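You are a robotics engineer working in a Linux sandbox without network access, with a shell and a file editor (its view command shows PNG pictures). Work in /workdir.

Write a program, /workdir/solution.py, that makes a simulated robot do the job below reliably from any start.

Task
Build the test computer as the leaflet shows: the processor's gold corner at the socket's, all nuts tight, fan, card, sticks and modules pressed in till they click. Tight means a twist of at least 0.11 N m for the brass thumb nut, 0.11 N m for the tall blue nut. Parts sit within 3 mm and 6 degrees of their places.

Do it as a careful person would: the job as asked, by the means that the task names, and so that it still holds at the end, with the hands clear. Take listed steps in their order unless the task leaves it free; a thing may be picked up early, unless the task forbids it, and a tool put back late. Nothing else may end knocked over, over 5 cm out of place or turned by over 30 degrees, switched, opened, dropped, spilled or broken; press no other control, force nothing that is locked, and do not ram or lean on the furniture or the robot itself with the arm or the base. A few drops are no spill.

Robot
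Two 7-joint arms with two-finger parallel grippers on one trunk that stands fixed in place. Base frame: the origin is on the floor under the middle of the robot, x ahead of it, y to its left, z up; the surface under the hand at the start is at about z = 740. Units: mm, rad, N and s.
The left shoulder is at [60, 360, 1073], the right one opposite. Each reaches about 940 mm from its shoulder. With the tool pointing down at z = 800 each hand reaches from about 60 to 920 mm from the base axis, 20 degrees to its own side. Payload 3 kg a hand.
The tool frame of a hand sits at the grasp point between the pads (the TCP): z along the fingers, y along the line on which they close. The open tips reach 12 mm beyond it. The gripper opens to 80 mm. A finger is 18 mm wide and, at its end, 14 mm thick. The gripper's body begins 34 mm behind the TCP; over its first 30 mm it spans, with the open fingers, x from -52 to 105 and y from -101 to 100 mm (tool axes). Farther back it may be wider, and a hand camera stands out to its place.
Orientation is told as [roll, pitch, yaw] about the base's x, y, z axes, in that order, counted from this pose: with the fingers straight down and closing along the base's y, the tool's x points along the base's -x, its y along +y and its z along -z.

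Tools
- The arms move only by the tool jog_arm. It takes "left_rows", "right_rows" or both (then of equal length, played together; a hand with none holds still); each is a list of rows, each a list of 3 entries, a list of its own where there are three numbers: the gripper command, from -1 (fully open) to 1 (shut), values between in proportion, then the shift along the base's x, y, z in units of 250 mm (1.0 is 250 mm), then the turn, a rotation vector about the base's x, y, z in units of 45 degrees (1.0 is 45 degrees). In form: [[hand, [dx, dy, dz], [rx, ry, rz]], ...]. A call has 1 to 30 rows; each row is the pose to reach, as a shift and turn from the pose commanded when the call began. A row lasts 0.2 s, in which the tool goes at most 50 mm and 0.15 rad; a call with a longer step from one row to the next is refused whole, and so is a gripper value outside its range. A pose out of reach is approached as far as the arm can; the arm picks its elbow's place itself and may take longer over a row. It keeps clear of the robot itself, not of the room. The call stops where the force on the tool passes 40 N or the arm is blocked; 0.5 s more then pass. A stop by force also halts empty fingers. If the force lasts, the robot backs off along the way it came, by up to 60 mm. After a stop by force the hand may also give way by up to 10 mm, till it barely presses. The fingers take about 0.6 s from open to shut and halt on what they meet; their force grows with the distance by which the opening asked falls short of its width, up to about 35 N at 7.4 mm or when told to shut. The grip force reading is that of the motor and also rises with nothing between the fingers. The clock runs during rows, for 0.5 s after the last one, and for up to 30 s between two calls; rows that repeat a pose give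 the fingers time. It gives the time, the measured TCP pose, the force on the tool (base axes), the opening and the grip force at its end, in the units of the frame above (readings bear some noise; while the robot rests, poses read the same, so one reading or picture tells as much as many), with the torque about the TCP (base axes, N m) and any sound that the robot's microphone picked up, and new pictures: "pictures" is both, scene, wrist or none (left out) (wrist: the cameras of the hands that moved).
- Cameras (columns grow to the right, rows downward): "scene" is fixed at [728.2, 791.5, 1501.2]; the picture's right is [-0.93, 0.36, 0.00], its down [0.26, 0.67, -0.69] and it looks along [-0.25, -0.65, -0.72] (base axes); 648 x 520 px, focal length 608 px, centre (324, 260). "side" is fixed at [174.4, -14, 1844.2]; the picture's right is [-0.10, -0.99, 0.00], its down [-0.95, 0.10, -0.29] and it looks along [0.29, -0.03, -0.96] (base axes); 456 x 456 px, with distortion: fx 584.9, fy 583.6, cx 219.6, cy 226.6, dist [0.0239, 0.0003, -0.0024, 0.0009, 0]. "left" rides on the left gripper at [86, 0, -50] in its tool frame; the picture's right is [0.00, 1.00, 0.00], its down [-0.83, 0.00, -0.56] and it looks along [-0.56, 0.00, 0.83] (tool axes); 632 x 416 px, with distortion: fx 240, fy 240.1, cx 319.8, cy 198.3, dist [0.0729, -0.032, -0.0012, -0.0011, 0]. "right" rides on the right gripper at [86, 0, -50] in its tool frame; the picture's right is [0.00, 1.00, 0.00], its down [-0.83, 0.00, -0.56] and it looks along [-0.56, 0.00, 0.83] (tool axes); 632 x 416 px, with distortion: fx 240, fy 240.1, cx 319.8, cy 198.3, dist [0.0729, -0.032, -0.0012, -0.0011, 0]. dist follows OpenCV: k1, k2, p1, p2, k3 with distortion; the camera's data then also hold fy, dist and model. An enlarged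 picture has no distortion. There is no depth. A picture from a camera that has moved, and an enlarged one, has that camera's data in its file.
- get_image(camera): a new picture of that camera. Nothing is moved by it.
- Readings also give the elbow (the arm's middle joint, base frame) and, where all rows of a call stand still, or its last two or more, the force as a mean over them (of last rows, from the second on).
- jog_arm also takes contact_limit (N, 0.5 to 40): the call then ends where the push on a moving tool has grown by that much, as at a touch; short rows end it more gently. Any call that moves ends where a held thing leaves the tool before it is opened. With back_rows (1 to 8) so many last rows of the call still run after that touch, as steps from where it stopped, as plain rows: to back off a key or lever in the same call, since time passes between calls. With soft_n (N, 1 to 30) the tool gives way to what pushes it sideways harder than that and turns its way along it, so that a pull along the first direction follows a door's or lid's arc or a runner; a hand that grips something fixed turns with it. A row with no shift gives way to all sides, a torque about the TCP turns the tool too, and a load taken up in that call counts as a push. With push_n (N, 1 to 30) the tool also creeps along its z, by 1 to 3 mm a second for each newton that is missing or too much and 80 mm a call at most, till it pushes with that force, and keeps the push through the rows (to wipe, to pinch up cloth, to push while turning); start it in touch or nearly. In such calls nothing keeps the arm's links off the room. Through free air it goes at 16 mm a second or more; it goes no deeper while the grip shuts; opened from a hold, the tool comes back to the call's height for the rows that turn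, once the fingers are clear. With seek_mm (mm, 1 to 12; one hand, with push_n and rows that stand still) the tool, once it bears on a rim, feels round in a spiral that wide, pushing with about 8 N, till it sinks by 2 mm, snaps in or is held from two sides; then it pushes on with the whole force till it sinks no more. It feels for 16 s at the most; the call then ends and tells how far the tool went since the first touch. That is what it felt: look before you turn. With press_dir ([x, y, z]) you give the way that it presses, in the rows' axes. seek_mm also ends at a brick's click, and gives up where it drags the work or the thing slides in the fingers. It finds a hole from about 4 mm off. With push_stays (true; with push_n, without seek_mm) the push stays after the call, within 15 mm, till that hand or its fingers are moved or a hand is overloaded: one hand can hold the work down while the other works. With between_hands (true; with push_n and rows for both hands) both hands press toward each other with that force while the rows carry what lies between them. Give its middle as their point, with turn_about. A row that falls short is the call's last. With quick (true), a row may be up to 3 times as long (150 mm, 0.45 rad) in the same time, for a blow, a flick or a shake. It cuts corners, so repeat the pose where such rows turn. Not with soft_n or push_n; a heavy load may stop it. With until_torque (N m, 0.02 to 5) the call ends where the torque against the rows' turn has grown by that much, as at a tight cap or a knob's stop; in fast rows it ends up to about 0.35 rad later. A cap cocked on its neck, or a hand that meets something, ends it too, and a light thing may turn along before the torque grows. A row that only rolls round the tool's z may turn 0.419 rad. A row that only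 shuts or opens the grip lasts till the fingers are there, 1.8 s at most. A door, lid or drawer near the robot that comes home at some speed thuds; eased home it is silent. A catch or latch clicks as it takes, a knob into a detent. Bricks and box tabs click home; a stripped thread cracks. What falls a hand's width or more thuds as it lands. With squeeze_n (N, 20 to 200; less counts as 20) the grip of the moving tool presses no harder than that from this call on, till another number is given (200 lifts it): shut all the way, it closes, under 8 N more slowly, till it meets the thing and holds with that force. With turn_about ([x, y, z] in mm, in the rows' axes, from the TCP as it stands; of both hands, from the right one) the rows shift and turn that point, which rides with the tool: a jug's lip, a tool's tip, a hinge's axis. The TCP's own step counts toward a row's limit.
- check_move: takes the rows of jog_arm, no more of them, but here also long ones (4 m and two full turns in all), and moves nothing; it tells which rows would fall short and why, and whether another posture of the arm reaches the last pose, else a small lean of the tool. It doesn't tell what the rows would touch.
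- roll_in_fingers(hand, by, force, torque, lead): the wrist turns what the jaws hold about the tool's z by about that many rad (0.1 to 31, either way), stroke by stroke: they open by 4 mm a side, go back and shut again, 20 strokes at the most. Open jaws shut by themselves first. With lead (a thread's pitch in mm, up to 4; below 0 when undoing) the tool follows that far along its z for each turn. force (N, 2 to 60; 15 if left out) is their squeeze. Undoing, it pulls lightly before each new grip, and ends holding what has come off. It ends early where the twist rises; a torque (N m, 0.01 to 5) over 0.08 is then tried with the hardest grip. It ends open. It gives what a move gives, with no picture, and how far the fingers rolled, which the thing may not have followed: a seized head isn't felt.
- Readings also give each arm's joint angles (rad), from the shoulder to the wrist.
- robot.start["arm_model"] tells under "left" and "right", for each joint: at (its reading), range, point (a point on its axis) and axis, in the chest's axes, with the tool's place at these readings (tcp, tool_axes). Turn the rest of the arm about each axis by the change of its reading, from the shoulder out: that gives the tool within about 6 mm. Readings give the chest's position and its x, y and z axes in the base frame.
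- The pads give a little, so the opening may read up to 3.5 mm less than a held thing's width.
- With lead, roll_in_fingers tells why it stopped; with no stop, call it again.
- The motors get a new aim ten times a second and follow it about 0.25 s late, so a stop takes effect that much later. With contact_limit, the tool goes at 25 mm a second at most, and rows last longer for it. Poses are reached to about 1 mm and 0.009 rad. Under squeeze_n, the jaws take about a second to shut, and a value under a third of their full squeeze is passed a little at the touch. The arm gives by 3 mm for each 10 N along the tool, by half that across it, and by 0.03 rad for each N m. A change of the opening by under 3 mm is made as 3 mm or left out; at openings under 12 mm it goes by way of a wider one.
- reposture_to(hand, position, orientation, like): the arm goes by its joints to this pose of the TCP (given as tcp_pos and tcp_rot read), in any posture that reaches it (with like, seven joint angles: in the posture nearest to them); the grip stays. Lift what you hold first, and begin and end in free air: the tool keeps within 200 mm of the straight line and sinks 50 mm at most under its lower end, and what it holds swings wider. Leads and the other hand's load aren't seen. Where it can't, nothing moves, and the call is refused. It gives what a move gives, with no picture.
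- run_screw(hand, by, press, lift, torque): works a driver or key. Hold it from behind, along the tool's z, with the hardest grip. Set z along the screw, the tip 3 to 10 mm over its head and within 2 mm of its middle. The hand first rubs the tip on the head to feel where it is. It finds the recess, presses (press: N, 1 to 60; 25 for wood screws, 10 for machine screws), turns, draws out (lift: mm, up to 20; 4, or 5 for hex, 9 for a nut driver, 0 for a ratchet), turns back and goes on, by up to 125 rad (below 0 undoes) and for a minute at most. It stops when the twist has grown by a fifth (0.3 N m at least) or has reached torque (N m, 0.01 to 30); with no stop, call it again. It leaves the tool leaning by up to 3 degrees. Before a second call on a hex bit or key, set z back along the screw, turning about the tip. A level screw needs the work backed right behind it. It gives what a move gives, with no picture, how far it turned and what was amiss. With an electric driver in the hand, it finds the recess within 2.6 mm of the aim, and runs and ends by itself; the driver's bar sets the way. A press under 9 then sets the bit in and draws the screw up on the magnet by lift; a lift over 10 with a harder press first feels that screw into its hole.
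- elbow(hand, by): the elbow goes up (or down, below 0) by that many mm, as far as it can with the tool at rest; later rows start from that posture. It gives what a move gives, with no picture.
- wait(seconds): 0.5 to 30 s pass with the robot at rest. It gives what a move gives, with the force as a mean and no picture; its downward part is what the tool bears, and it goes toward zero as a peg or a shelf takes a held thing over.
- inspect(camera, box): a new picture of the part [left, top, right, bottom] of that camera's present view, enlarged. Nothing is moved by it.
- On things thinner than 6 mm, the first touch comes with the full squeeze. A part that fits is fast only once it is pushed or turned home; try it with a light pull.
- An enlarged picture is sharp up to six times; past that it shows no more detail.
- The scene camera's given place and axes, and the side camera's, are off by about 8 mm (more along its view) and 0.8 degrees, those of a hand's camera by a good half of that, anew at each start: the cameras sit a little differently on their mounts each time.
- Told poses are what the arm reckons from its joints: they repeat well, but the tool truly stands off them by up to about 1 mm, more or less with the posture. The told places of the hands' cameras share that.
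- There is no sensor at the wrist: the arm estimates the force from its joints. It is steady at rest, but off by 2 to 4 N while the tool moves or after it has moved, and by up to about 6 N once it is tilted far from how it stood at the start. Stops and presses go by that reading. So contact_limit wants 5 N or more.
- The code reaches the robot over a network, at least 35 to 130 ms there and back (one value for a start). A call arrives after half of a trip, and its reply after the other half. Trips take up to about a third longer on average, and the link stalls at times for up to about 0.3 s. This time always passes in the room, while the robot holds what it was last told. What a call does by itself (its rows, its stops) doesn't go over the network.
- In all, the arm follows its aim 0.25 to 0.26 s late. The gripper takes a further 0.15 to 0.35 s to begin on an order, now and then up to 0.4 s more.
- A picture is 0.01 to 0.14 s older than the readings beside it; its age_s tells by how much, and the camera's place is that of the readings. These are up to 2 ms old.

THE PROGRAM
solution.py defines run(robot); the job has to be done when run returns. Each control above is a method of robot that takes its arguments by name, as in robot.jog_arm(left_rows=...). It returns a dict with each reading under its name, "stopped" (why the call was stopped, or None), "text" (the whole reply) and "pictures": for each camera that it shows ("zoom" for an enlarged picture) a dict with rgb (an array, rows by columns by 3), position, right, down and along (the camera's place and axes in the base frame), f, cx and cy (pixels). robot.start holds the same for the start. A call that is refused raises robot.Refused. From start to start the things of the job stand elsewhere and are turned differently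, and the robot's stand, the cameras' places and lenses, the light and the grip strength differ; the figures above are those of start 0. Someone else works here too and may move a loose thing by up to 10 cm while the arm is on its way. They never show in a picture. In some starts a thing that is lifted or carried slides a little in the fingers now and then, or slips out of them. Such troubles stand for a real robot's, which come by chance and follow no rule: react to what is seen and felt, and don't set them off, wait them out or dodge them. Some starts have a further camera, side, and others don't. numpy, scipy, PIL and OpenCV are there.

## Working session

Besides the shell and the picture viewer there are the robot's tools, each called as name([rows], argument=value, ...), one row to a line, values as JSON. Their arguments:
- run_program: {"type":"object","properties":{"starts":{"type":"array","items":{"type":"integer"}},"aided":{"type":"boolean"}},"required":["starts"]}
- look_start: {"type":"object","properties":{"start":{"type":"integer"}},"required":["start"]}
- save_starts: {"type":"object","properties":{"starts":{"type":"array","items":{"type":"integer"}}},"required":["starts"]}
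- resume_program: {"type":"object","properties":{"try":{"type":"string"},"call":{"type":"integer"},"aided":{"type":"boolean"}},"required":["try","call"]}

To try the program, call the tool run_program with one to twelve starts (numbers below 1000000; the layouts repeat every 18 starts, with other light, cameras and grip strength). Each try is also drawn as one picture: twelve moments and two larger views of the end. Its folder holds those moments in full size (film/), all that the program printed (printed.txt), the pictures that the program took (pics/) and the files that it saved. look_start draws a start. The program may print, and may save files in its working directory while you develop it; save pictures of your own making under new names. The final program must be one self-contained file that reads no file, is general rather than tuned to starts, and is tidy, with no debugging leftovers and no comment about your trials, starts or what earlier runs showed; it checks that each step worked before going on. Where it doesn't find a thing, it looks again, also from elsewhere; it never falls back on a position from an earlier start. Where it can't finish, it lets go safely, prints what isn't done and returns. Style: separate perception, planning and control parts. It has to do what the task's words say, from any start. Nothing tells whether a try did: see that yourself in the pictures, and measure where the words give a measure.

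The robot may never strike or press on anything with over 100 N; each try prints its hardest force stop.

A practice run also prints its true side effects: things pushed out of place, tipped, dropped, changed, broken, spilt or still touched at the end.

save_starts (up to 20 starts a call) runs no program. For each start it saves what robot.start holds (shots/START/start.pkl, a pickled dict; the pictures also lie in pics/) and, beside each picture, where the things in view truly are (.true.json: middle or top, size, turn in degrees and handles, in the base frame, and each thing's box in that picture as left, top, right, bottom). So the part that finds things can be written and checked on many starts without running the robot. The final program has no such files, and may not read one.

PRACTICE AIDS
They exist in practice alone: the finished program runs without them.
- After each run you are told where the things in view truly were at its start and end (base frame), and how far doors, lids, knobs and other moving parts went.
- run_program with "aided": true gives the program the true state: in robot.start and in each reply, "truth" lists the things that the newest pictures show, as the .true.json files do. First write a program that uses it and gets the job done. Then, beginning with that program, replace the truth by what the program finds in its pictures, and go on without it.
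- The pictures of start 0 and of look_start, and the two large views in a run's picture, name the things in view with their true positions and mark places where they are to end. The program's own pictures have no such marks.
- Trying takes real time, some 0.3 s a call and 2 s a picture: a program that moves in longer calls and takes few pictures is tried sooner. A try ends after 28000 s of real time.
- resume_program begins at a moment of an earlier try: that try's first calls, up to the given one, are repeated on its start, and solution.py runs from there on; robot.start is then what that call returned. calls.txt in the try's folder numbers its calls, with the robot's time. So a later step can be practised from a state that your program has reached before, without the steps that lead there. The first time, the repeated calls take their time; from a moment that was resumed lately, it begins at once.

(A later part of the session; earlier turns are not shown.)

```bash
cd /workdir; cat src/50_hand.py src/52_eyes.py
```

```text
# ---------------------------------------------------------------------------
# Control: one hand and its camera
# ---------------------------------------------------------------------------

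# How far the arm gives under a downward push, in mm for each N, and the share of that by which it skids outward.
GIVE, SKID = 0.5, 0.18


class Link:
    """The connection to the robot, with its newest readings and a count of the clicks it has heard."""

    def __init__(self, robot):
        self.robot = robot
        self.readings = dict(robot.start)
        self.clicks = 0

    def call(self, control, **arguments):
        try:
            reply = getattr(self.robot, control)(**arguments)
        except self.robot.Refused as refusal:
            raise Trouble(f'{control} was refused: {refusal}') from refusal
        self.readings.update(reply)
        self.clicks += any('heard' in line and ('snap' in line or 'click' in line) for line in reply['text'].split('\n'))
        return reply


class Hand:
    """Moves one hand, works its fingers and takes its pictures."""

    def __init__(self, link, side):
        self.link, self.side = link, side
        self.arm = Arm(link.robot.start, side)
        self.opening = OPEN
        self.aim = self.pose
        self.swaying = False
        self.mount = CAMERA_MOUNT
        self.balance = np.ones(3)
        self.lens = link.robot.start['pictures'].get(side) or link.call('get_image', camera=side)['pictures'][side]

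    def reading(self, name):
        return np.array(self.link.readings[f'{self.side}_{name}'], float)

    @property
    def pose(self):
        pose = shift(*self.reading('tcp_pos'))
        pose[:3, :3] = Rotation.from_euler('xyz', self.reading('tcp_rot')).as_matrix()
        return pose @ DOWNWARD

    @property
    def position(self):
        return self.reading('tcp_pos')

    @property
    def width(self):
        return float(self.reading('grip_width'))

    @property
    def joints(self):
        return self.reading('joint angles')

    def jog(self, poses, openings=None, trim=0.0, **options):
        """Pass through these poses in one call, and keep track of what the arm now aims at.

        trim is the share of the miss at the end that later moves make up for.
        """
        openings = openings or [self.opening] * len(poses)
        self.opening, self.swaying = openings[-1], True
        rows = [[float(1 - opening / 40), ((pose[:3, 3] - self.aim[:3, 3]) / 250).tolist(),
                 (turn_between(self.aim, pose) / 45).tolist()] for pose, opening in zip(poses, openings)]
        reply = self.link.call('jog_arm', **{f'{self.side}_rows': rows}, pictures='none', **options)
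        wanted, miss = poses[-1], self.position - poses[-1][:3, 3]
        yielded = reply['stopped'] or {'push_n', 'soft_n'} & set(options)
        if yielded or (trim and length(miss) > 3):
            self.aim = self.pose
        else:
            self.aim = placed(turn(*trim * turn_between(wanted, self.pose)) @ wanted, wanted[:3, 3] + trim * miss)
        return reply

    def go(self, *targets, step=40.0, **options):
        """Move straight from one target to the next; gives the last reply."""
        stops = [self.aim, *targets]
        poses = [pose for start, end in zip(stops, stops[1:]) for pose in self.arm.way(start, end, step)]
        while True:
            reply = self.jog(poses[:28], trim=0.25, **options)
            if reply['stopped'] or len(poses) <= 28:
                return reply
            poses = self.arm.way(self.aim, poses[28], step) + poses[29:]

    def push_way(self, force):
        """The way to aim a push that is to act straight down."""
        return unit(-UP - SKID * (force > 15) * unit((self.position - self.arm.points[0]) * (1, 1, 0)))

    def seek(self, force):
        """Feel round for a hole under what the hand holds, and push it in."""
        self.jog([self.aim] * 2, push_n=force, seek_mm=3, press_dir=self.push_way(force).tolist())

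    def press(self, force):
        """Bear down on what the tool touches, and ease off again."""
        start, way = self.aim, self.push_way(force)
        if not self.jog([start] * 8, push_n=force, press_dir=way.tolist())['stopped']:
            depth = start[2, 3] - self.position[2] + GIVE * self.reading('ft_force')[2]
            self.aim = shift(*depth * way) @ start
        self.go(*[shift(z=6) @ start] * 2, step=8)
        self.aim = self.pose

    def take_posture(self, pose, joints):
        """Go to a pose by the joints, if the robot finds a way; else the arm stays as it is."""
        angles = Rotation.from_matrix((pose @ DOWNWARD)[:3, :3]).as_euler('xyz')
        with contextlib.suppress(Trouble):
            self.link.call('reposture_to', hand=self.side, position=pose[:3, 3].tolist(), orientation=angles.tolist(),
                           like=np.asarray(joints).tolist())
            self.aim, self.swaying = self.pose, True

    def set_fingers(self, opening, **options):
        self.opening = float(np.clip(opening, 0, OPEN))
        return self.jog([self.aim] * 3, **options)

    def settle(self):
        if self.swaying:
            self.link.call('wait', seconds=0.6)
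            self.swaying = False

    def snap(self, points=None):
        """A picture enlarged about these points, or else the camera's whole view."""
        self.settle()
        rows, columns = self.lens['rgb'].shape[:2]
        frame = np.array([0, 0, columns, rows])
        if points is not None:
            pixels = View(self.lens, self.pose @ self.mount).project(points)
            low, high = np.clip(pixels.min(0), 0, frame[2:]), np.clip(pixels.max(0), 0, frame[2:])
            half = frame[2:] / 2 * np.clip(((high - low) / frame[2:]).max(), 1 / 6, 1)
            middle = np.clip((low + high) / 2, half, frame[2:] - half)
            frame = np.r_[middle - half, middle + half]
        reply = self.link.call('inspect', camera=self.side, box=[int(round(value)) for value in frame])
        return reply['pictures']['zoom']

    def view(self, points=None, load=None):
        """A view in the base frame; load is what the hand holds, as solids and their pose in the tool."""
        self.settle()
        blockers = [(finger_solids(self.width) + HAND_BODY[:1], self.pose)]
        if load:
            blockers.append((load[0], self.pose @ load[1]))
        return View(self.snap(points), self.pose @ self.mount, self.balance, blockers)

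    def calibrate(self):
        """Find where the camera sits on the hand, from pictures of the fingers."""
        sights = []
        for opening, sides in ((14, (0,)), (OPEN, (-1, 1))):
            self.set_fingers(opening)
            self.settle()
            for side in sides:
                middle = np.array([0, side * (self.width / 2 + 10), -4])
                picture = self.snap(carry(self.pose, middle + [(0, -42, 0), (0, 42, 0)]))
                sights.append((View(picture, CAMERA_MOUNT), finger_seams(self.width)))
        self.mount, self.balance, score = fit_camera(sights)
        return score


# ---------------------------------------------------------------------------
# Control: looking and measuring
# ---------------------------------------------------------------------------

def find_again(hand, scene, thing):
    """Measure a loose part closely; False if it is not where it was."""
    kind = thing.kind
    view = hand.view(surroundings(kind, thing.pose, 14)).behind(scene.blockers([thing]))
    tilts = 3 * (kind is BOARD)
    merit, pose = judge([view], kind, thing.pose, loose_doubt(kind, thing.pose, 4, 4, tilts))
    merit, pose = judge([view], kind, pose, loose_doubt(kind, pose, 1, 1, tilts / 3))
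    if merit > STILL_THERE:
        thing.pose = pose
    return merit > STILL_THERE


def resolve(views, scene, thing):
    """Settle from several views whether a doubtful part lies flat or askew; False if it is not there at all."""
    kind = thing.kind

    def usable(view):
        return scene.unexplained(view, kind, thing) & ~cover(view, moved(*view.blockers[0]), 2)

    free = max(identify_askew(views, kind, thing.middle, usable), judge(views, kind, thing.pose, (3,) * 6), key=first)
    flat = max((judge(views, kind, pose, loose_doubt(kind, pose, 3, 3))
                for pose in (scene.settled(kind, thing.pose), scene.settled(kind, free[1]))), key=first)
    tilted = free[0] > flat[0] + 0.08
    merit, thing.pose = free if tilted else flat
    thing.doubtful, thing.askew = False, tilted and not (kind in KEYED and thing.pose[2, 2] > 0.9)
    return merit > STILL_THERE


def measure_build(hand, scene, place=None, load=None):
    """Measure where the build stands, most closely about a place; False if it is not about where it was."""
    base = scene.base
    solids, enough = base.kind.solids, BOARD_FITS if base.kind is BOARD else STILL_THERE

    def view_of(points):
        view = hand.view(points, load and (load.thing.kind.bodies, load.pose))
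        return view.behind(scene.blockers([base, load and load.thing]))

    views = [view_of(surroundings(base.kind, base.pose, 10))]
    fits = [fit_shape([(views[0], solids)], base.pose, (reach, reach, 0, 0, 0, 1 + reach / 4), rounds=4)
            for reach in (4, 14, 35)]
    pose, score = max(fits, key=lambda fit: fit[1] - length((fit[0] - base.pose)[:2, 3]) / 300)
    if score < enough:
        return False
    scene.move_build(pose)
    if place is not None:
        views.append(view_of(carry(scene.pose_of(place), [(x, y, 0) for x in (-30, 30) for y in (-45, 45)])))
    scene.move_build(fit_shape([(view, solids) for view in views], pose, (1.5, 1.5, 0, 0, 0, 0.5), rounds=2)[0])
    return True


def find_build(hand, scene):
    """Look for the build all round where it was; False if it is not to be seen."""
    base = scene.base
    view = hand.view()
    for x, y in sorted(itertools.product((0, -60, 60), (0, -60, 60, -110, 110)), key=length):
        pose, score = fit_shape([(view, base.kind.solids)], shift(x, y) @ base.pose, (35, 35, 0, 0, 0, 15), rounds=4)
        if score > BOARD_FITS:
            scene.move_build(pose)
            return True
    return False


def measure_seated(hand, scene, thing, highest):
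    """The score of a part in its place and its pose there, up to so high above its seat."""
    kind, seat = thing.kind, scene.pose_of(thing.place)
    seat = min(alike(kind, seat), key=lambda pose: length(turn_between(pose, thing.pose)))
    points = np.vstack([surroundings(kind, shift(z=height) @ seat, 8) for height in (0, highest)])
    view = hand.view(points).behind(scene.blockers([thing]))

    def fit(pose, doubt):
        return refit([view], kind.against_board, pose, level_frame(kind, pose), doubt, most=350)

    fits = [fit(shift(z=height) @ seat, (0.3, 0.3, 3, 0, 0, 0)) for height in np.arange(0, highest + 1, 5)]
    pose, score = fit(max(fits, key=lambda fit: fit[1])[0], (1.5, 1.5, 0, 1.5, 1.5, 0 if kind.round else 3))
    return score, pose


class Sighting:
    """A picture of a held part, with the pose in the tool's axes that fits it best.

    The part is free to have slid and turned between the pads, by about doubt from the guess.
    """

    def __init__(self, hand, kind, guess, doubt, screens=()):
        self.kind, self.tool = kind, hand.pose
        self.view = hand.view(surroundings(kind, self.tool @ guess, 10)).behind([(screens, np.eye(4))])
        swivel = 0.5 * doubt * (kind is BOARD)
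        rough, _ = self.fit(guess, (doubt, 0, doubt, swivel, 1.5 * doubt, swivel), 3)
        self.pose, self.score = self.fit(rough, (1, 0.4, 1, 0.4, 1.5, 0.4), 2)

    def fit(self, guess, doubt, rounds):
        pose, score = refit([self.view], self.kind.against_board, self.tool @ guess, self.tool, doubt, rounds=rounds)
        return inverse(self.tool) @ pose, score

    def lead_over(self, other):
        """How much better this picture agrees with its own pose than with that of another."""
        return self.score - self.fit(other.pose, (0.25, 0.25, 0.25, 0, 0, 0), 1)[1]


class Load:
    """A part in a hand: pose is its pose in the tool's axes, kept up by looking at it."""

    def __init__(self, hand, thing, hold, pose, screens=()):
        self.hand, self.thing, self.hold, self.width = hand, thing, hold, hand.width
        self.origin = pose
        self.pose = self.centred(inverse(hand.pose) @ pose)
        self.sighting = Sighting(hand, thing.kind, self.pose, 2, screens)

    def centred(self, pose):
        """The pose as the pads leave it: midway between them and square to them."""
        spot, axis = carry(pose, self.hold.pinch.spot), pose[:3, :3] @ self.hold.pinch.axis
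        squaring = np.eye(4) if self.thing.kind is BOARD else aligning(axis, (0, np.sign(axis[1]), 0))
        return shift(spot[0], 0, spot[2]) @ squaring @ shift(*-spot) @ pose

    @property
    def held(self):
        return self.hand.opening == 0 and self.hand.width > (1.0 if self.hold.pinch.rough else max(2.0, self.width - 4))

    def update(self):
        """Take account of any sliding that the last picture and a new one both vouch for; gives how far it goes."""
        kind, before, old = self.thing.kind, self.pose, self.sighting
        new = Sighting(self.hand, kind, old.pose, 5)
        if old.score < STILL_THERE and new.score > FOUND:
            self.sighting, self.pose = new, self.centred(new.pose)
        elif (new.score > STILL_THERE and self.apart(new.pose, old.pose) > 1.2
              and min(new.lead_over(old), old.lead_over(new)) > (0.02 if kind is BOARD else 0.15)):
            self.sighting, self.pose = new, self.centred(new.pose @ inverse(old.pose) @ before)
        return self.apart(before, self.pose)

    def apart(self, first, second):
        corners = self.thing.kind.corners
        return np.linalg.norm(carry(first, corners) - carry(second, corners), axis=1).max()
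```

```bash
cd /workdir; cat src/54_handling.py
```

```text
# ---------------------------------------------------------------------------
# Control: moving, taking and fitting parts
# ---------------------------------------------------------------------------

REST_POSES = {'left': tool_pose((620, 480, 1040)), 'right': tool_pose((620, -360, 1040))}
TOUCH_N, FEEL_N, PRESS_N = 6, 8, 30
THREAD_PITCH = 0.8
PRYING = 0.45


class Handling:
    """What the hands can do with the parts."""

    def __init__(self, link, hands, scene):
        self.link, self.hands, self.scene = link, hands, scene
        self.planner = Planner(scene, {side: hand.arm for side, hand in hands.items()})

    # Moving and looking

    def travel(self, hand, target, load=None, opening=None):
        """Go to a pose over all that stands in the way; the other hand makes room first."""
        for other in self.hands.values():
            if other is not hand and length(other.position - REST_POSES[other.side][:3, 3]) > 20:
                self.follow_route(other, REST_POSES[other.side])
        self.planner.busy_side = hand.side
        self.follow_route(hand, target, load, opening)

    def follow_route(self, hand, target, load=None, opening=None):
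        points = [body_skin()[::3], finger_skin(OPEN, 40.0, 0.0)[::3]]
        if load:
            points.append(carry(load.pose, load.thing.kind.skin))
        passage = self.planner.setting(load and load.thing).passage(
            hand.side, hand.joints, hand.aim, target, np.vstack(points), bool(load))
        rise, *stops = passage.stops[1:]
        if opening is not None:
            if length((rise - hand.aim)[:2, 3]) < 1 and length(turn_between(rise, hand.aim)) < 1:
                self.move(hand, rise)
            hand.opening = opening
        self.move(hand, rise, *stops, load=load)
        if passage.onward:
            hand.take_posture(passage.onward[0], passage.posture)
            self.move(hand, *passage.onward, load=load)

    def move(self, hand, *targets, load=None, **options):
        """A move through free air, which has to arrive."""
        stopped = hand.go(*targets, **options)['stopped']
        if not stopped and 3 < length(hand.position - targets[-1][:3, 3]) < 20 and length(hand.reading('ft_force')) < 8:
            stopped = hand.go(targets[-1], **options)['stopped']
        if load and not load.held:
            raise Trouble(f'the {load.thing.kind.name} slipped out of the fingers')
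        if length(hand.position - targets[-1][:3, 3]) > 4 or length(turn_between(hand.pose, targets[-1])) > 3:
            raise Trouble(f'the {hand.side} hand did not arrive: {stopped or "out of reach"}')

    def look_at(self, target, distance, **wishes):
        """Bring a camera to bear on a point; gives its hand."""
        stance = self.planner.setting().vantage(np.asarray(target, float), distance, **wishes)
        if stance.side is None:
            raise Trouble('no camera gets to see that place')
        self.travel(self.hands[stance.side], stance.tool, opening=OPEN)
        return self.hands[stance.side]

    def look_around(self, hand):
        view = hand.view()
        self.scene.take_in(view, hand.view)
        return view

    def examine(self, thing):
        """Look at a doubtful part from three sides; False if it is not there."""
        kind, spot, views = thing.kind, thing.middle, []
        for yaw in (-75, 0, 75):
            hand = self.look_at(spot, 170 + kind.radius, yaw=yaw, pitch=6)
            view = hand.view(spot + (kind.radius + 25) * np.vstack([np.eye(3), -np.eye(3)]))
            views.append(view.behind(self.scene.blockers([thing])))
        return resolve(views, self.scene, thing)

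    def check_build(self, hand, place=None, load=None):
        if not measure_build(hand, self.scene, place, load):
            raise BuildMoved('the build is not where it was')

    # Taking and putting

    def carry_out(self, transfer):
        hand = self.hands[transfer.pick.side]
        if transfer.place is BOARD_PLACE:
            self.travel(hand, shift(-60, 0, 120) @ transfer.put.tool, opening=OPEN)
            self.check_build(hand)
        load = self.pick(hand, transfer)
        try:
            self.move(hand, shift(z=16) @ hand.aim, load=load, step=5)
            if transfer.handover:
                load = self.hand_over(load, self.hands[transfer.put.side], transfer.handover)
            if transfer.place:
                self.seat(load, transfer.place, transfer.put.part)
            else:
                self.set_down(load, transfer.put.part)
        except Trouble:
            self.planner.shunned += [transfer.pick, transfer.put]
            self.put_back(load)
            raise

    def pick(self, hand, transfer):
        """Measure a part from close by and shut the fingers on it."""
        thing, hold, stance = transfer.thing, transfer.hold, transfer.pick
        relief = self.planner.setting().relief
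        outlook = lookout(stance.tool)
        self.planner.shunned.append(stance)
        self.travel(hand, shift(z=np.clip(8 - relief.sinking(outlook, hold.fingers, 4), 0, 40)) @ outlook,
                    opening=min(OPEN, hold.opening + 16))
        before, thing.doubtful = thing.pose, True
        if not thing.askew and not find_again(hand, self.scene, thing):
            self.scene.lose(thing)
            self.look_around(hand)
            raise Trouble(f'the {thing.kind.name} is not where it was')
        pose = thing.pose @ inverse(before) @ stance.part
        tool = pose @ hold.tool
        blocked = -self.planner.setting(thing).relief.sinking(tool, hold.fingers, 0)
        if blocked > 1.5:
            raise Trouble(f'there is no room for the hand at the {thing.kind.name}')
        tool = shift(z=max(0.0, blocked)) @ tool
        hand.opening = hold.opening
        self.move(hand, shift(z=45) @ tool, *[shift(z=26) @ tool] * 2)
        hand.go(*[shift(z=height) @ tool for height in (4, 2.5, 1.2, 0)], step=5, contact_limit=10)
        if hand.position[2] - tool[2, 3] > 2.5:
            raise Trouble(f'the fingers met something at the {thing.kind.name}')
        hand.set_fingers(0)
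        if not (hand.width > 3 if hold.pinch.rough else -3.5 < hand.width - hold.pinch.width < 1.5):
            hand.set_fingers(hold.opening)
            raise Trouble(f'the fingers did not get the {thing.kind.name}')
        self.planner.shunned.pop()
        thing.doubtful = False
        return Load(hand, thing, hold, pose, self.scene.screens)

    def hand_over(self, load, taker, handover):
        """Pass a part to the other hand; gives that hand's load."""
        giver, hold = load.hand, handover.hold

        def aside(hand, tool):
            return shift(y=210 * hand.arm.sign) @ tool @ shift(z=-70)

        self.travel(giver, aside(giver, handover.part @ load.hold.tool), load)
        self.follow_route(taker, aside(taker, handover.part @ hold.tool), opening=hold.opening + 10)
        if load.update() > 8:
            raise Trouble(f'the {load.thing.kind.name} has slid too far to be handed over')
        giving, taking = handover.part @ inverse(load.pose), handover.part @ hold.tool
        try:
            self.move(giver, giving, giving, load=load)
            self.move(taker, *[taking @ shift(z=-45)] * 2)
            self.move(taker, taking, step=5, contact_limit=10, load=load)
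            taker.set_fingers(0)
            if not -3.5 < taker.width - hold.pinch.width < 2.5:
                raise Trouble(f'the other hand did not get the {load.thing.kind.name}')
            grasp = inverse(taker.pose) @ giver.pose @ load.pose
            giver.set_fingers(load.hold.release)
        except Trouble:
            taker.set_fingers(hold.opening + 10)
            taker.go(taker.aim @ shift(z=-50), aside(taker, taking))
            giver.go(aside(giver, giving))
            raise
        giver.go(giving @ shift(z=-70), aside(giver, giving), step=25)
        taker.go(aside(taker, taking))
        return Load(taker, load.thing, hold, taker.pose @ grasp)

    def lower(self, load, goal, entry):
        """Bring a part down toward its goal till it touches; gives how far above that it is."""
        hand, tool = load.hand, goal @ inverse(load.pose)
        start = shift(z=entry + 6) @ tool
        sinking = self.planner.setting(load.thing).relief.sinking(start, load.hold.fingers)
        if sinking < -1:
            raise Trouble(f'there is no room to put the {load.thing.kind.name}')
        self.move(hand, start, start, load=load, step=20)
        hand.go(shift(z=-np.clip(sinking + 1.5, 0, entry + 8.5)) @ start, step=3, contact_limit=TOUCH_N)
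        return self.height(load, goal)

    def height(self, load, goal):
        if not load.held:
            raise Trouble(f'the {load.thing.kind.name} slipped out of the fingers')
        return (load.hand.pose @ load.pose)[2, 3] - goal[2, 3]

    def let_go(self, load):
        hand = load.hand
        hand.set_fingers(load.hold.release)
        if hand.width > load.hold.release + 1:
            hand.set_fingers(hand.width + 8)
        self.withdraw(hand)

    def withdraw(self, hand):
        """Up from the work, to where the camera sees it well."""
        work = hand.aim
        self.move(hand, *[shift(z=28) @ work] * 2, lookout(work), step=14)

    def set_down(self, load, goal):
        """Put a part on the bench, or back into its holder."""
        hand, thing, rough = load.hand, load.thing, load.hold.pinch.rough
        slotted = thing.kind in KEYED and goal[2, 2] > 0.9
        entry = 16 if rough or slotted else 4
        self.travel(hand, shift(z=entry + 25) @ goal @ inverse(load.pose), load)
        if not rough:
            load.update()
        if self.lower(load, goal, entry) > 5 and slotted:
            hand.seek(FEEL_N)
        if self.height(load, goal) > 6 and not rough:
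            raise Trouble(f'the {thing.kind.name} met something on its way down')
        thing.pose = at_height(hand.pose @ load.pose, goal[2, 3])
        self.let_go(load)
        if rough or not find_again(hand, self.scene, thing):
            self.scene.lose(thing)

    def put_back(self, load):
        """After a trouble: return the part to where it came from or to a free spot, or else forget where it is."""
        hand, thing = load.hand, load.thing
        if load.held and load.origin[2, 3] < TABLE + 100:
            with contextlib.suppress(Trouble):
                self.set_down(load, load.origin)
        if load.held:
            spare = self.planner.setting(thing).laying(thing, hand.side, load.hold, righting(load.hold)[1])
            with contextlib.suppress(Trouble):
                if spare.side:
                    self.set_down(load, spare.part)
        if load.held:
            hand.go(at_height(hand.aim, TABLE), step=4, contact_limit=TOUCH_N)
        if hand.opening == 0:
            thing.pose = hand.pose @ load.pose
            hand.set_fingers(load.hold.release)
            self.scene.lose(thing)

    def seat(self, load, place, planned):
        """Bring a part onto its stud or into its slot and let go; it may also have clicked or slipped into it."""
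        hand, thing, clicks = load.hand, load.thing, self.link.clicks
        spin = inverse(self.planner.goal(place)) @ planned
        spin = turn(z=min(thing.kind.turns, key=lambda yaw: abs(wrap(yaw - heading(spin[:, 0])))))
        try:
            self.insert(load, place, spin)
        except Trouble:
            off = (hand.pose @ load.pose - self.scene.pose_of(place))[:3, 3]
            if length(off[:2]) > 15 or (load.held and self.link.clicks == clicks):
                raise
        thing.pose = self.scene.pose_of(place) @ spin
        thing.place, thing.done = place, place.fixing == 'press' and self.link.clicks > clicks
        self.let_go(load)
        self.check_seated(hand, thing)

    def insert(self, load, place, spin):
        """Lower a part till it is on its stud or in its slot, and press it if it is held over its middle."""
        hand, clicks = load.hand, self.link.clicks
        presses = place.fixing == 'press' and length(load.hold.pinch.spot[:2]) < 5

        def hover():
            return shift(z=place.entry + 32) @ self.scene.pose_of(place) @ spin @ inverse(load.pose)

        self.travel(hand, hover(), load)
        for attempt in range(3):
            for _ in range(3):
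                if load.update(attempt > 0) < 3:
                    break
                self.move(hand, hover(), load=load)
            if place is not BOARD_PLACE:
                self.check_build(hand, place, load)
            goal = self.scene.pose_of(place) @ spin
            height = self.lower(load, goal, place.entry)
            if self.link.clicks == clicks and (presses or height > place.inside):
                hand.seek(PRESS_N if presses else FEEL_N)
                height = self.height(load, goal)
            if height <= place.inside or self.link.clicks > clicks:
                return
            self.move(hand, shift(z=12) @ hand.aim, hover(), load=load, step=10)
        raise Misfit(load.thing, 'does not go in')

    def check_seated(self, hand, thing):
        """Look whether a part that was just let go is in its place; if not, it counts as lost."""
        place = thing.place
        for second_look in (False, True):
            if second_look:
                self.check_build(hand, place)
            merit, pose = measure_seated(hand, self.scene, thing, place.entry + 4)
            off = inverse(self.scene.pose_of(place)) @ pose
            low = off[2, 3] < (place.entry if place.fixing else 2.5)
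            if thing.done or (merit > STILL_THERE and length(off[:2, 3]) < 2.5 and low and angle_between(off[:3, 2], UP) < 5):
                thing.done = thing.done or not place.fixing
                thing.pose = pose if place is BOARD_PLACE or not thing.done else at_height(pose, pose[2, 3] - off[2, 3])
                return
        self.scene.lose(thing)
        raise Trouble(f'the {thing.kind.name} is not in its place')

    # Making fast

    def make_fast(self, thing):
        if thing.place.fixing == 'screw':
            self.screw_home(thing)
        elif thing.place.fixing == 'press':
            self.press_home(thing)
        else:
            self.check_seated(self.look_at(thing.middle, 170 + thing.kind.radius), thing)

    def press_home(self, thing):
        """Press a part that stands in its slot with shut fingers, till it clicks."""
        stance, clicks = self.planner.setting(thing).crowning(thing), self.link.clicks
        if stance.side is None:
            raise Trouble(f'no hand gets to press the {thing.kind.name}')
        hand, before = self.hands[stance.side], self.scene.base.pose
        self.planner.shunned.append(stance)
        self.travel(hand, shift(z=45) @ stance.tool, opening=0.0)
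        self.check_build(hand, thing.place)
        tool = self.scene.base.pose @ inverse(before) @ stance.tool
        self.move(hand, *[shift(z=thing.place.entry + 6) @ tool] * 2, step=20)
        for _ in range(2):
            if self.link.clicks == clicks:
                hand.go(shift(z=-2) @ tool, step=3, contact_limit=TOUCH_N)
                hand.press(PRESS_N)
        thing.done = self.link.clicks > clicks
        hand.opening = 40.0
        self.withdraw(hand)
        self.check_seated(hand, thing)
        if not thing.done:
            raise Misfit(thing, 'did not click')

    def screw_home(self, nut):
        """Turn a nut that sits on its stud, stroke by stroke, till it is tight."""
        sweep = self.planner.setting(nut).sweep(nut)
        if sweep.cost == np.inf:
            raise Trouble(f'no hand gets to turn the {nut.kind.name}')
        hand = self.hands[sweep.side]
        outlook = shift(z=LOOK_BACK - 10) @ Turning(hand, sweep, self.scene.pose_of(nut.place), 0.0).tool(sweep.first)
        self.travel(hand, outlook, opening=sweep.hold.opening)
        self.check_build(hand, nut.place)
        self.check_seated(hand, nut)
        turning = Turning(hand, sweep, self.scene.pose_of(nut.place), self.standing_out(nut))
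        self.move(hand, *[shift(z=22) @ turning.tool(sweep.first)] * 2)
        hand.go(turning.tool(sweep.first), step=5, contact_limit=10)
        try:
            tight = turning.tighten()
        finally:
            hand.set_fingers(sweep.hold.opening)
        self.withdraw(hand)
        self.check_build(hand, nut.place)
        self.check_seated(hand, nut)
        if not tight or self.standing_out(nut) > 2.5:
            raise Trouble(f'the {nut.kind.name} is not tight')
        nut.pose, nut.done = self.scene.pose_of(nut.place), True

    def standing_out(self, thing):
        return max(0.0, (thing.pose - self.scene.pose_of(thing.place))[2, 3])


class Turning:
    """A hand at work on a nut, which is thought to stand so high above its seat."""

    def __init__(self, hand, sweep, seat, height):
        self.hand, self.sweep, self.seat, self.height = hand, sweep, seat[:3, 3], height
        self.span = sweep.first - sweep.last

    def tool(self, yaw):
        return shift(*self.seat + self.height * UP) @ turn(z=yaw) @ self.sweep.hold.tool

    def arc(self, start, end):
        step = 22.5 if lean_of(self.sweep.hold.tool) < 0.5 else 8.0
        return np.linspace(start, end, int(np.ceil(abs(end - start) / step)) + 1)

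    def regrip(self, yaw):
        """The rows that let go at this yaw, turn back and take the nut anew."""
        back = [(self.tool(yaw), self.sweep.hold.opening) for yaw in self.arc(yaw, self.sweep.first)]
        return back + [(back[-1][0], 0.0)]

    def play(self, rows):
        """Play rows that end with the fingers shut on the nut."""
        for start in range(0, len(rows), 30):
            stopped = self.hand.jog(*zip(*rows[start:start + 30]))['stopped']
            if stopped:
                raise Trouble(f'the turning was stopped: {stopped}')
        if abs(self.hand.width - self.sweep.hold.pinch.width + 1) > 2.5:
            raise Trouble('the fingers lost the nut')

    def screw(self, turns):
        rows, yaws = [], self.arc(self.sweep.first, self.sweep.last)
        for _ in range(int(round(turns * 360 / self.span))):
            for yaw in yaws[1:]:
                self.height = max(0.0, self.height - THREAD_PITCH * (yaws[0] - yaws[1]) / 360)
                rows.append((self.tool(yaw), 0.0))
            rows += self.regrip(yaws[-1])
        self.play(rows)

    def slips(self):
        """Whether the nut stands against the full grip, so that its corners pry the pads apart."""
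        widths, yaws = [self.hand.width], self.sweep.first - np.arange(8, 41, 8)
        for yaw in yaws:
            self.play([(self.tool(yaw), 0.0)])
            widths.append(self.hand.width)
        self.play(self.regrip(yaws[-1]))
        return (widths - np.minimum.accumulate(widths)).max() > PRYING

    def tighten(self):
        self.play([(self.hand.aim, 0.0)] * 2)
        self.screw(self.height / THREAD_PITCH)
        for _ in range(8):
            if self.slips():
                return True
            self.screw(0.75)
        return False
```

```bash
cd /workdir; cat src/60_job.py; cat dev/hook.py
```

```text
# ---------------------------------------------------------------------------
# The job
# ---------------------------------------------------------------------------

# Where the cameras look when they search the bench, about the tray's middle.
SEARCH_TARGETS = [(-40, -60), (-40, 200), (-60, 430), (-60, 680), (130, 690)]
# For one search after another: the hand's yaw, a sideways shift of the targets and the camera's distance.
SEARCH_STYLES = [(0, 0, 350), (-60, 60, 290), (60, -60, 290), (0, 110, 250)]
TRAY_OUTLOOKS = [tool_pose((540, -300, 1060), 0, 22), tool_pose((600, -220, 1080), 0, 15),
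                 tool_pose((500, -380, 1040), 30, 22)]
MOST_TROUBLES, MOST_MOVES = 12, 50


def get_ready(hands):
    """Calibrate both cameras and find the tray; gives the scene."""
    for hand in hands.values():
        for x in (560, 470, 520):
            hand.go(tool_pose((x, 300 * hand.arm.sign, 970), 0, 15))
            if hand.calibrate() > 0.35:
                break
    hand = hands['right']
    for outlook in TRAY_OUTLOOKS:
        hand.go(outlook)
        tray = find_tray(hand.view(), hand.view)
        if tray is not None:
            return Scene(tray)
    raise Trouble('the parts tray is not to be seen')


class Job:
    """Takes the leaflet's steps in their order."""

    def __init__(self, link, hands, scene):
        self.scene, self.hands = scene, hands
        self.handling = Handling(link, hands, scene)
        self.planner = self.handling.planner
        self.search_styles = itertools.cycle(SEARCH_STYLES)
        self.under_board = False

    def open_places(self, places):
        return [place for place in places if not (self.scene.at(place) and self.scene.at(place).done)]

    def build(self):
        self.search()
        if not (self.scene.of(FRAME) or self.search(FRAME) or self.search(FRAME)):
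            raise Trouble('the frame is not to be seen')
        for places in STEPS:
            self.take_step(places)

    def take_step(self, places):
        troubles, unmended = 0, None
        for _ in range(MOST_MOVES):
            try:
                trouble, unmended = unmended, None
                if trouble:
                    self.recover(trouble)
                if not self.open_places(places):
                    return
                self.advance(self.open_places(places))
            except Trouble as trouble:
                troubles, unmended = troubles + 1, trouble
                print(f'Trouble: {trouble}.')
                if troubles >= MOST_TROUBLES:
                    break
        raise Trouble(f'the {places[0].kind.name} does not get to its place')

    def advance(self, places):
        """Do the next thing that these places need."""
        kind = places[0].kind
        seated = next(filter(None, map(self.scene.at, places)), None)
        doubtful = next((thing for thing in self.scene.loose(kind) if thing.doubtful and kind is not BOARD), None)
        if self.scene.leads:
            self.follow(self.scene.leads.pop())
        elif seated:
            self.handling.make_fast(seated)
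        elif doubtful:
            if not self.handling.examine(doubtful):
                self.scene.things.remove(doubtful)
        elif self.scene.loose(kind):
            self.handling.carry_out(self.next_transfer(places))
        else:
            self.find(kind)

    def next_transfer(self, places):
        transfer = next((transfer for transfer in self.planner.transfers(places) if transfer.thing), None)
        if transfer is None:
            self.planner.shunned.clear()
            for thing in self.scene.loose(places[0].kind):
                self.scene.lose(thing)
            raise Trouble(f'no {places[0].kind.name} can be brought to its place')
        return transfer

    def search(self, kind=None):
        """Look the bench over, each time from other places, till one more part of a kind is found."""
        yaw, offset, distance = next(self.search_styles)
        known, traces = len(self.scene.of(kind)), []
        for x, y in SEARCH_TARGETS[::-1 if self.planner.busy_side == 'left' else 1]:
            view = self.handling.look_around(
                self.handling.look_at(carry(self.scene.tray, (x, y + offset, 0)), distance, yaw=yaw))
            if len(self.scene.of(kind)) > known:
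                return True
            traces += self.scene.traces(view, kind)[:1] if kind else []
        return self.track_down(kind, traces)

    def track_down(self, kind, traces):
        """Examine spots that show a kind's colours, till one turns out to be such a part."""
        tried = []
        for spot in traces if kind not in (FRAME, BOARD) else ():
            if len(tried) < 3 and all(length(spot - other) > 15 + kind.radius / 2 for other in tried):
                tried.append(spot)
                thing = Thing(kind, shift(*spot - kind.middle))
                if self.handling.examine(thing):
                    self.scene.things.append(thing)
                    return True
        return False

    def find(self, kind):
        """Look for a part that has not been seen: by turns under the loose mainboard and all over the bench."""
        self.under_board = not self.under_board
        for board in self.scene.loose(BOARD) if self.under_board else ():
            covered = self.scene.covered_by(board)
            removal = self.planner.removal(board, covered.mean(0)) if len(covered) else NO_TRANSFER
            if removal.thing:
                self.scene.expect(kind, covered.mean(0))
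                return self.handling.carry_out(removal)
        if not self.search(kind):
            raise Trouble(f'no {kind.name} is to be seen')

    def follow(self, lead):
        """Look for a missing part about a spot, from several sides."""
        traces = []
        for yaw in (0, -70, 70):
            if len(self.scene.of(lead.kind)) < lead.count:
                view = self.handling.look_around(self.handling.look_at((*lead.spot[:2], TABLE), 270, yaw=yaw))
                traces += self.scene.traces(view, lead.kind)[:2]
        if len(self.scene.of(lead.kind)) < lead.count:
            self.track_down(lead.kind, sorted(traces, key=lambda spot: length((spot - lead.spot)[:2])))

    def recover(self, trouble):
        """Get the hand clear of the work, and draw the lesson from a trouble."""
        hand = self.hands[self.planner.busy_side]
        if hand.position[2] < TABLE + 150:
            hand.go(shift(z=45) @ hand.aim, step=10, contact_limit=15)
        if isinstance(trouble, BuildMoved):
            find_build(self.handling.look_at(self.scene.base.middle, 330), self.scene)
        if isinstance(trouble, Misfit):
            self.start_over(trouble.thing)

    def start_over(self, thing):
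        """A part that has twice failed to go home is taken anew, a keyed one the other way round."""
        thing.misfits += 1
        if thing.misfits % 2 == 0:
            thing.place = None
            thing.pose = thing.pose @ turn(z=180 * (thing.kind in KEYED))

    def finish(self):
        for hand in self.hands.values():
            self.handling.follow_route(hand, REST_POSES[hand.side])


def run(robot):
    link = Link(robot)
    hands = {side: Hand(link, side) for side in ('left', 'right')}
    undone = [place for places in STEPS for place in places]
    try:
        job = Job(link, hands, get_ready(hands))
        try:
            job.build()
        finally:
            undone = job.open_places(undone)
            job.finish()
    except Trouble as trouble:
        print(f'Stopped: {trouble}.')
    print('Not done: ' + ', '.join(place.kind.name for place in undone) if undone else 'The computer is built.')


# ---- development hooks (not part of the final program) ----
import pickle as _pk, os as _os, time as _time, sys as _sys, json as _json
np.set_printoptions(precision=2,suppress=True,linewidth=200)
cv2.setNumThreads(1)
_LOG=open('log.txt','a',buffering=1); _N=[0,0]; _os.makedirs('views',exist_ok=True); _T0=_time.time()
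def dbg(*a): print(' '.join(' '.join(map(str,(f'[{_N[1]}]',*a))).split()),file=_LOG)
def six(T): return np.r_[T[:3,3],Rotation.from_matrix(T[:3,:3]).as_rotvec(degrees=True)]
def tl(T): return f'({T[0,3]:.0f},{T[1,3]:.0f},{T[2,3]:.0f} y{heading(T[:3,1])-90:.0f} p{np.degrees(np.arcsin(np.clip(T[2,0],-1,1))):.0f})'
_call=Link.call; _S=['left']; _G={}
def _logged(self,control,**kw):
    try: r=_call(self,control,**kw)
    except Trouble as e: dbg('REFUSED',e); raise
    _N[1]+=1; _G['link']=self
    if control not in('inspect','wait'):
        side=kw.get('hand') or ('left' if 'left_rows' in kw else 'right' if 'right_rows' in kw else _S[0]); _S[0]=side
        o={k:v for k,v in kw.items() if not k.endswith('rows') and k not in('pictures','hand','press_dir')}
        rows=kw.get(side+'_rows')
        extra=[l for l in r['text'].split('\n') if l.strip() and 'joints allow' not in l and not l.startswith(('time_s','left_','right_','chest','truth'))]
        if side+'_tcp_pos' in r:
            x=' | '.join(extra)
            for u,w in(('the force on the tool changed by as much as was asked','TOUCH'),("; the commanded pose now lies on the row's line, as far along as the tool got",''),('; the commanded pose is now the measured one',''),(' (left hand)',''),(' (right hand)',''),('stopped in ',''),('tool went since the first touch','went'),('it sank and bears again, or is held from two sides','SANK/HELD')): x=x.replace(u,w)
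            f=lambda v,n=1:' '.join(f'{t:.{n}f}' for t in v)
            print(f'[{_N[1]}]',side[0],'' if rows else control,f'{len(rows)}r g{40*(1-rows[-1][0]):.0f}' if rows else '',' '.join(f'{k[:7]}={v}' for k,v in o.items()),'>',f(r[side+'_tcp_pos']),'|',f(np.degrees(r[side+'_tcp_rot'])),'| F',f(r[side+'_ft_force'],0),'T',f(r[side+'_wrist_torque'],2),'w',r[side+'_grip_width'],'E',f(r[side+'_elbow'][1:],0),x[:400],file=_LOG)
    return r
Link.call=_logged
_snap=Hand.snap
def _kept(self,points=None):
    p=_snap(self,points); _N[0]+=1
    f=_sys._getframe(2); tag=f.f_code.co_name
    if tag.startswith('<') or tag=='view': tag=f.f_back.f_code.co_name
    d={k:p[k] for k in('f','cx','cy','position','right','down','along')}
    sc=_G.get('scene')
    d.update(png=cv2.imencode('.jpg',p['rgb'],[1,97,cv2.IMWRITE_JPEG_SAMPLING_FACTOR,cv2.IMWRITE_JPEG_SAMPLING_FACTOR_444])[1],cam=self.side,pose=self.pose,mount=self.mount,balance=self.balance,w=self.width,tag=tag,call=_N[1],truth=self.link.readings.get('truth'),state=sc and _state(sc))
    _pk.dump(d,open(f'views/{_N[0]:03d}.pkl','wb'))
    return p
Hand.snap=_kept
_PL=[FRAME_PLACE]+[p for ps in STEPS for p in ps]
def _state(sc): return dict(tray=sc.tray,seen=np.packbits(sc.seen),things=[(t.kind.name,t.pose,_PL.index(t.place) if t.place else None,t.done) for t in sc.things])
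def _restore(d):
    sc=Scene(d['tray']); sc.seen=np.unpackbits(d['seen'])[:len(sc.seen)]>0
    for n,pose,pl,done in d['things']:
        t=Thing(next(k for k in KINDS if k.name==n),pose); t.place=None if pl is None else _PL[pl]; t.done=done; sc.things.append(t)
    return sc
def _wrap(owner,name,after,before=None):
    get=(lambda:owner[name]) if isinstance(owner,dict) else (lambda:getattr(owner,name)); f=get()
    def g(*a,**k):
        b=before(*a,**k) if before else None
        r=f(*a,**k); after(r,b,*a,**k); return r
    owner.__setitem__(name,g) if isinstance(owner,dict) else setattr(owner,name,g)
_g=globals(); _nop=lambda *a,**k:None
_wrap(Scene,'__init__',lambda r,b,s,tray:(_G.update(scene=s),dbg('tray',six(tray))))
_wrap(Hand,'calibrate',lambda r,b,h:dbg('calib',h.side,round(r,2),six(inverse(CAMERA_MOUNT)@h.mount),h.balance))
_wrap(_g,'identify',lambda r,b,v,kind,*a:dbg('id',f'v{_N[0]}',kind.name,round(r[0],2),r[1][:3,3].round(1),'yaw',round(heading(r[1][:3,1])-90),'tilt',round(angle_between(r[1][:3,2],UP))))
_wrap(_g,'judge',lambda r,b,*a:_G.update(merit=r[0]))
_wrap(_g,'fit_shape',lambda r,b,*a,**k:_G.update(score=r[1]))
_wrap(_g,'find_again',lambda r,b,h,sc,t:dbg('again',f'v{_N[0]}',t.kind.name,r,round(_G['merit'],2),'d',(t.pose-b)[:3,3].round(1),turn_between(b,t.pose).round(1)),lambda h,sc,t:t.pose)
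_wrap(_g,'measure_build',lambda r,b,h,sc,*a:dbg('build',f'v{_N[0]}',r,round(_G['score'],2),six(sc.base.pose),'d',(sc.base.pose-b)[:2,3]),lambda h,sc,*a:sc.base.pose)
_wrap(_g,'measure_seated',lambda r,b,h,sc,t,*a:dbg('seated',f'v{_N[0]}',t.kind.name,round(r[0],2),six(inverse(min(alike(t.kind,sc.pose_of(t.place)),key=lambda p:length(turn_between(p,r[1]))))@r[1]).round(1)))
_wrap(Sighting,'__init__',lambda r,b,s,h,k,g,*a:dbg('sight',f'v{_N[0]}',k.name,round(s.score,2),six(s.pose@inverse(g)).round(1)))
_wrap(Load,'update',lambda r,b,s,*a:r>0.01 and dbg('slid',round(r,1)))
_wrap(Handling,'height',lambda r,b,s,load,goal:dbg('height',load.thing.kind.name,round(r,1),'xy',((load.hand.pose@load.pose)-goal)[:2,3].round(1)))
_wrap(_g,'identify_askew',lambda r,b,v,kind,*a:dbg('askew',f'v{_N[0]}',kind.name,round(r[0],2),six(r[1]).round(1)))
_wrap(_g,'resolve',lambda r,b,v,sc,t:dbg('resolve',t.kind.name,r,'ASKEW' if t.askew else 'flat',t.middle.round(1),'tilt',round(angle_between(t.pose[:3,2],UP)),'true',[(q['centre'],q['tilt']) for q in _G['link'].readings.get('truth') or [] if length(q['centre']-t.middle)<20]))
_wrap(Turning,'slips',lambda r,b,*a:dbg('proof',r))
_wrap(_g,'find_build',lambda r,b,h,sc:dbg('find_build',r,six(sc.base.pose)))
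_wrap(Setting,'sweep',lambda r,b,*a:dbg('sweep',round(r.cost,1),r.side,r.hold and r.hold.tool[2,3],r.first and round(r.first),r.last and round(r.last)))
def _tr(s,t): dbg('TRANSFER',t.thing.kind.name,t.pick.side,round(t.cost,1),tl(t.pick.tool),'->',tl(t.put.tool),'PLACE' if t.place else 'ASIDE','ROUGH'*t.hold.pinch.rough,'HANDOVER'*bool(t.handover),t.hold.tool[:3,3].round(1))
_wrap(Handling,'carry_out',_nop,_tr)
def _adv(job,places):
    dbg('==',places[0].kind.name,len(places),f"sim {job.handling.link.readings['time_s']:.0f} real {_time.time()-_T0:.0f} cpu {_time.process_time():.0f}")
    _pk.dump(dict(scene=_state(job.scene),hands={s:(h.mount,h.balance,h.opening,h.aim) for s,h in job.hands.items()},busy=job.planner.busy_side,leads=[(l.kind.name,l.spot,l.count) for l in job.scene.leads],
      start={k:v for k,v in job.handling.link.robot.start.items() if k in('arm_model','chest position')},lens={s:h.lens for s,h in job.hands.items()} if not _os.path.exists('states') else None),
      open((_os.makedirs('states',exist_ok=True) or 'states')+f'/{_N[1]:04d}.pkl','wb'))
_wrap(Job,'advance',_nop,_adv)
_wrap(Job,'recover',_nop,lambda j,t:dbg('TROUBLE',t))
_CFG=_json.load(open('/workdir/dev/cfg.json')); _run=run
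def run(robot):
    if 'arm_model' in robot.start:
        if _CFG.get('stop'): STEPS[_CFG['stop']-1:]=[]
        _run(robot)
        if 'scene' in _G: _pk.dump(_state(_G['scene']),open('end.pkl','wb'))
        dbg('END',f"sim {_G['link'].readings['time_s']:.0f} real {_time.time()-_T0:.0f} cpu {_time.process_time():.0f}"); return
    import glob
    folder=glob.glob(f"/workdir/runs/{_CFG['try']}")[0]; files=sorted(glob.glob(folder+'/states/*.pkl'))
    first=_pk.load(open(files[0],'rb')); d=_pk.load(open(f"{folder}/states/{_CFG['call']:04d}.pkl",'rb'))
    robot.start={**first['start'],**robot.start,'pictures':first['lens']}
    link=Link(robot); hands={s:Hand(link,s) for s in('left','right')}
    for s,h in hands.items(): h.mount,h.balance,h.opening,h.aim=d['hands'][s]
    job=Job(link,hands,_restore(d['scene'])); job.planner.busy_side=d['busy']; job.scene.leads=[Lead(next(k for k in KINDS if k.name==n),p,c) for n,p,c in d.get('leads',[])]
    if _CFG.get('stop'): STEPS[_CFG['stop']-1:]=[]
    try:
        for places in STEPS: job.take_step(places)
    except Trouble as e: print('Stopped',e)
    job.finish()
```

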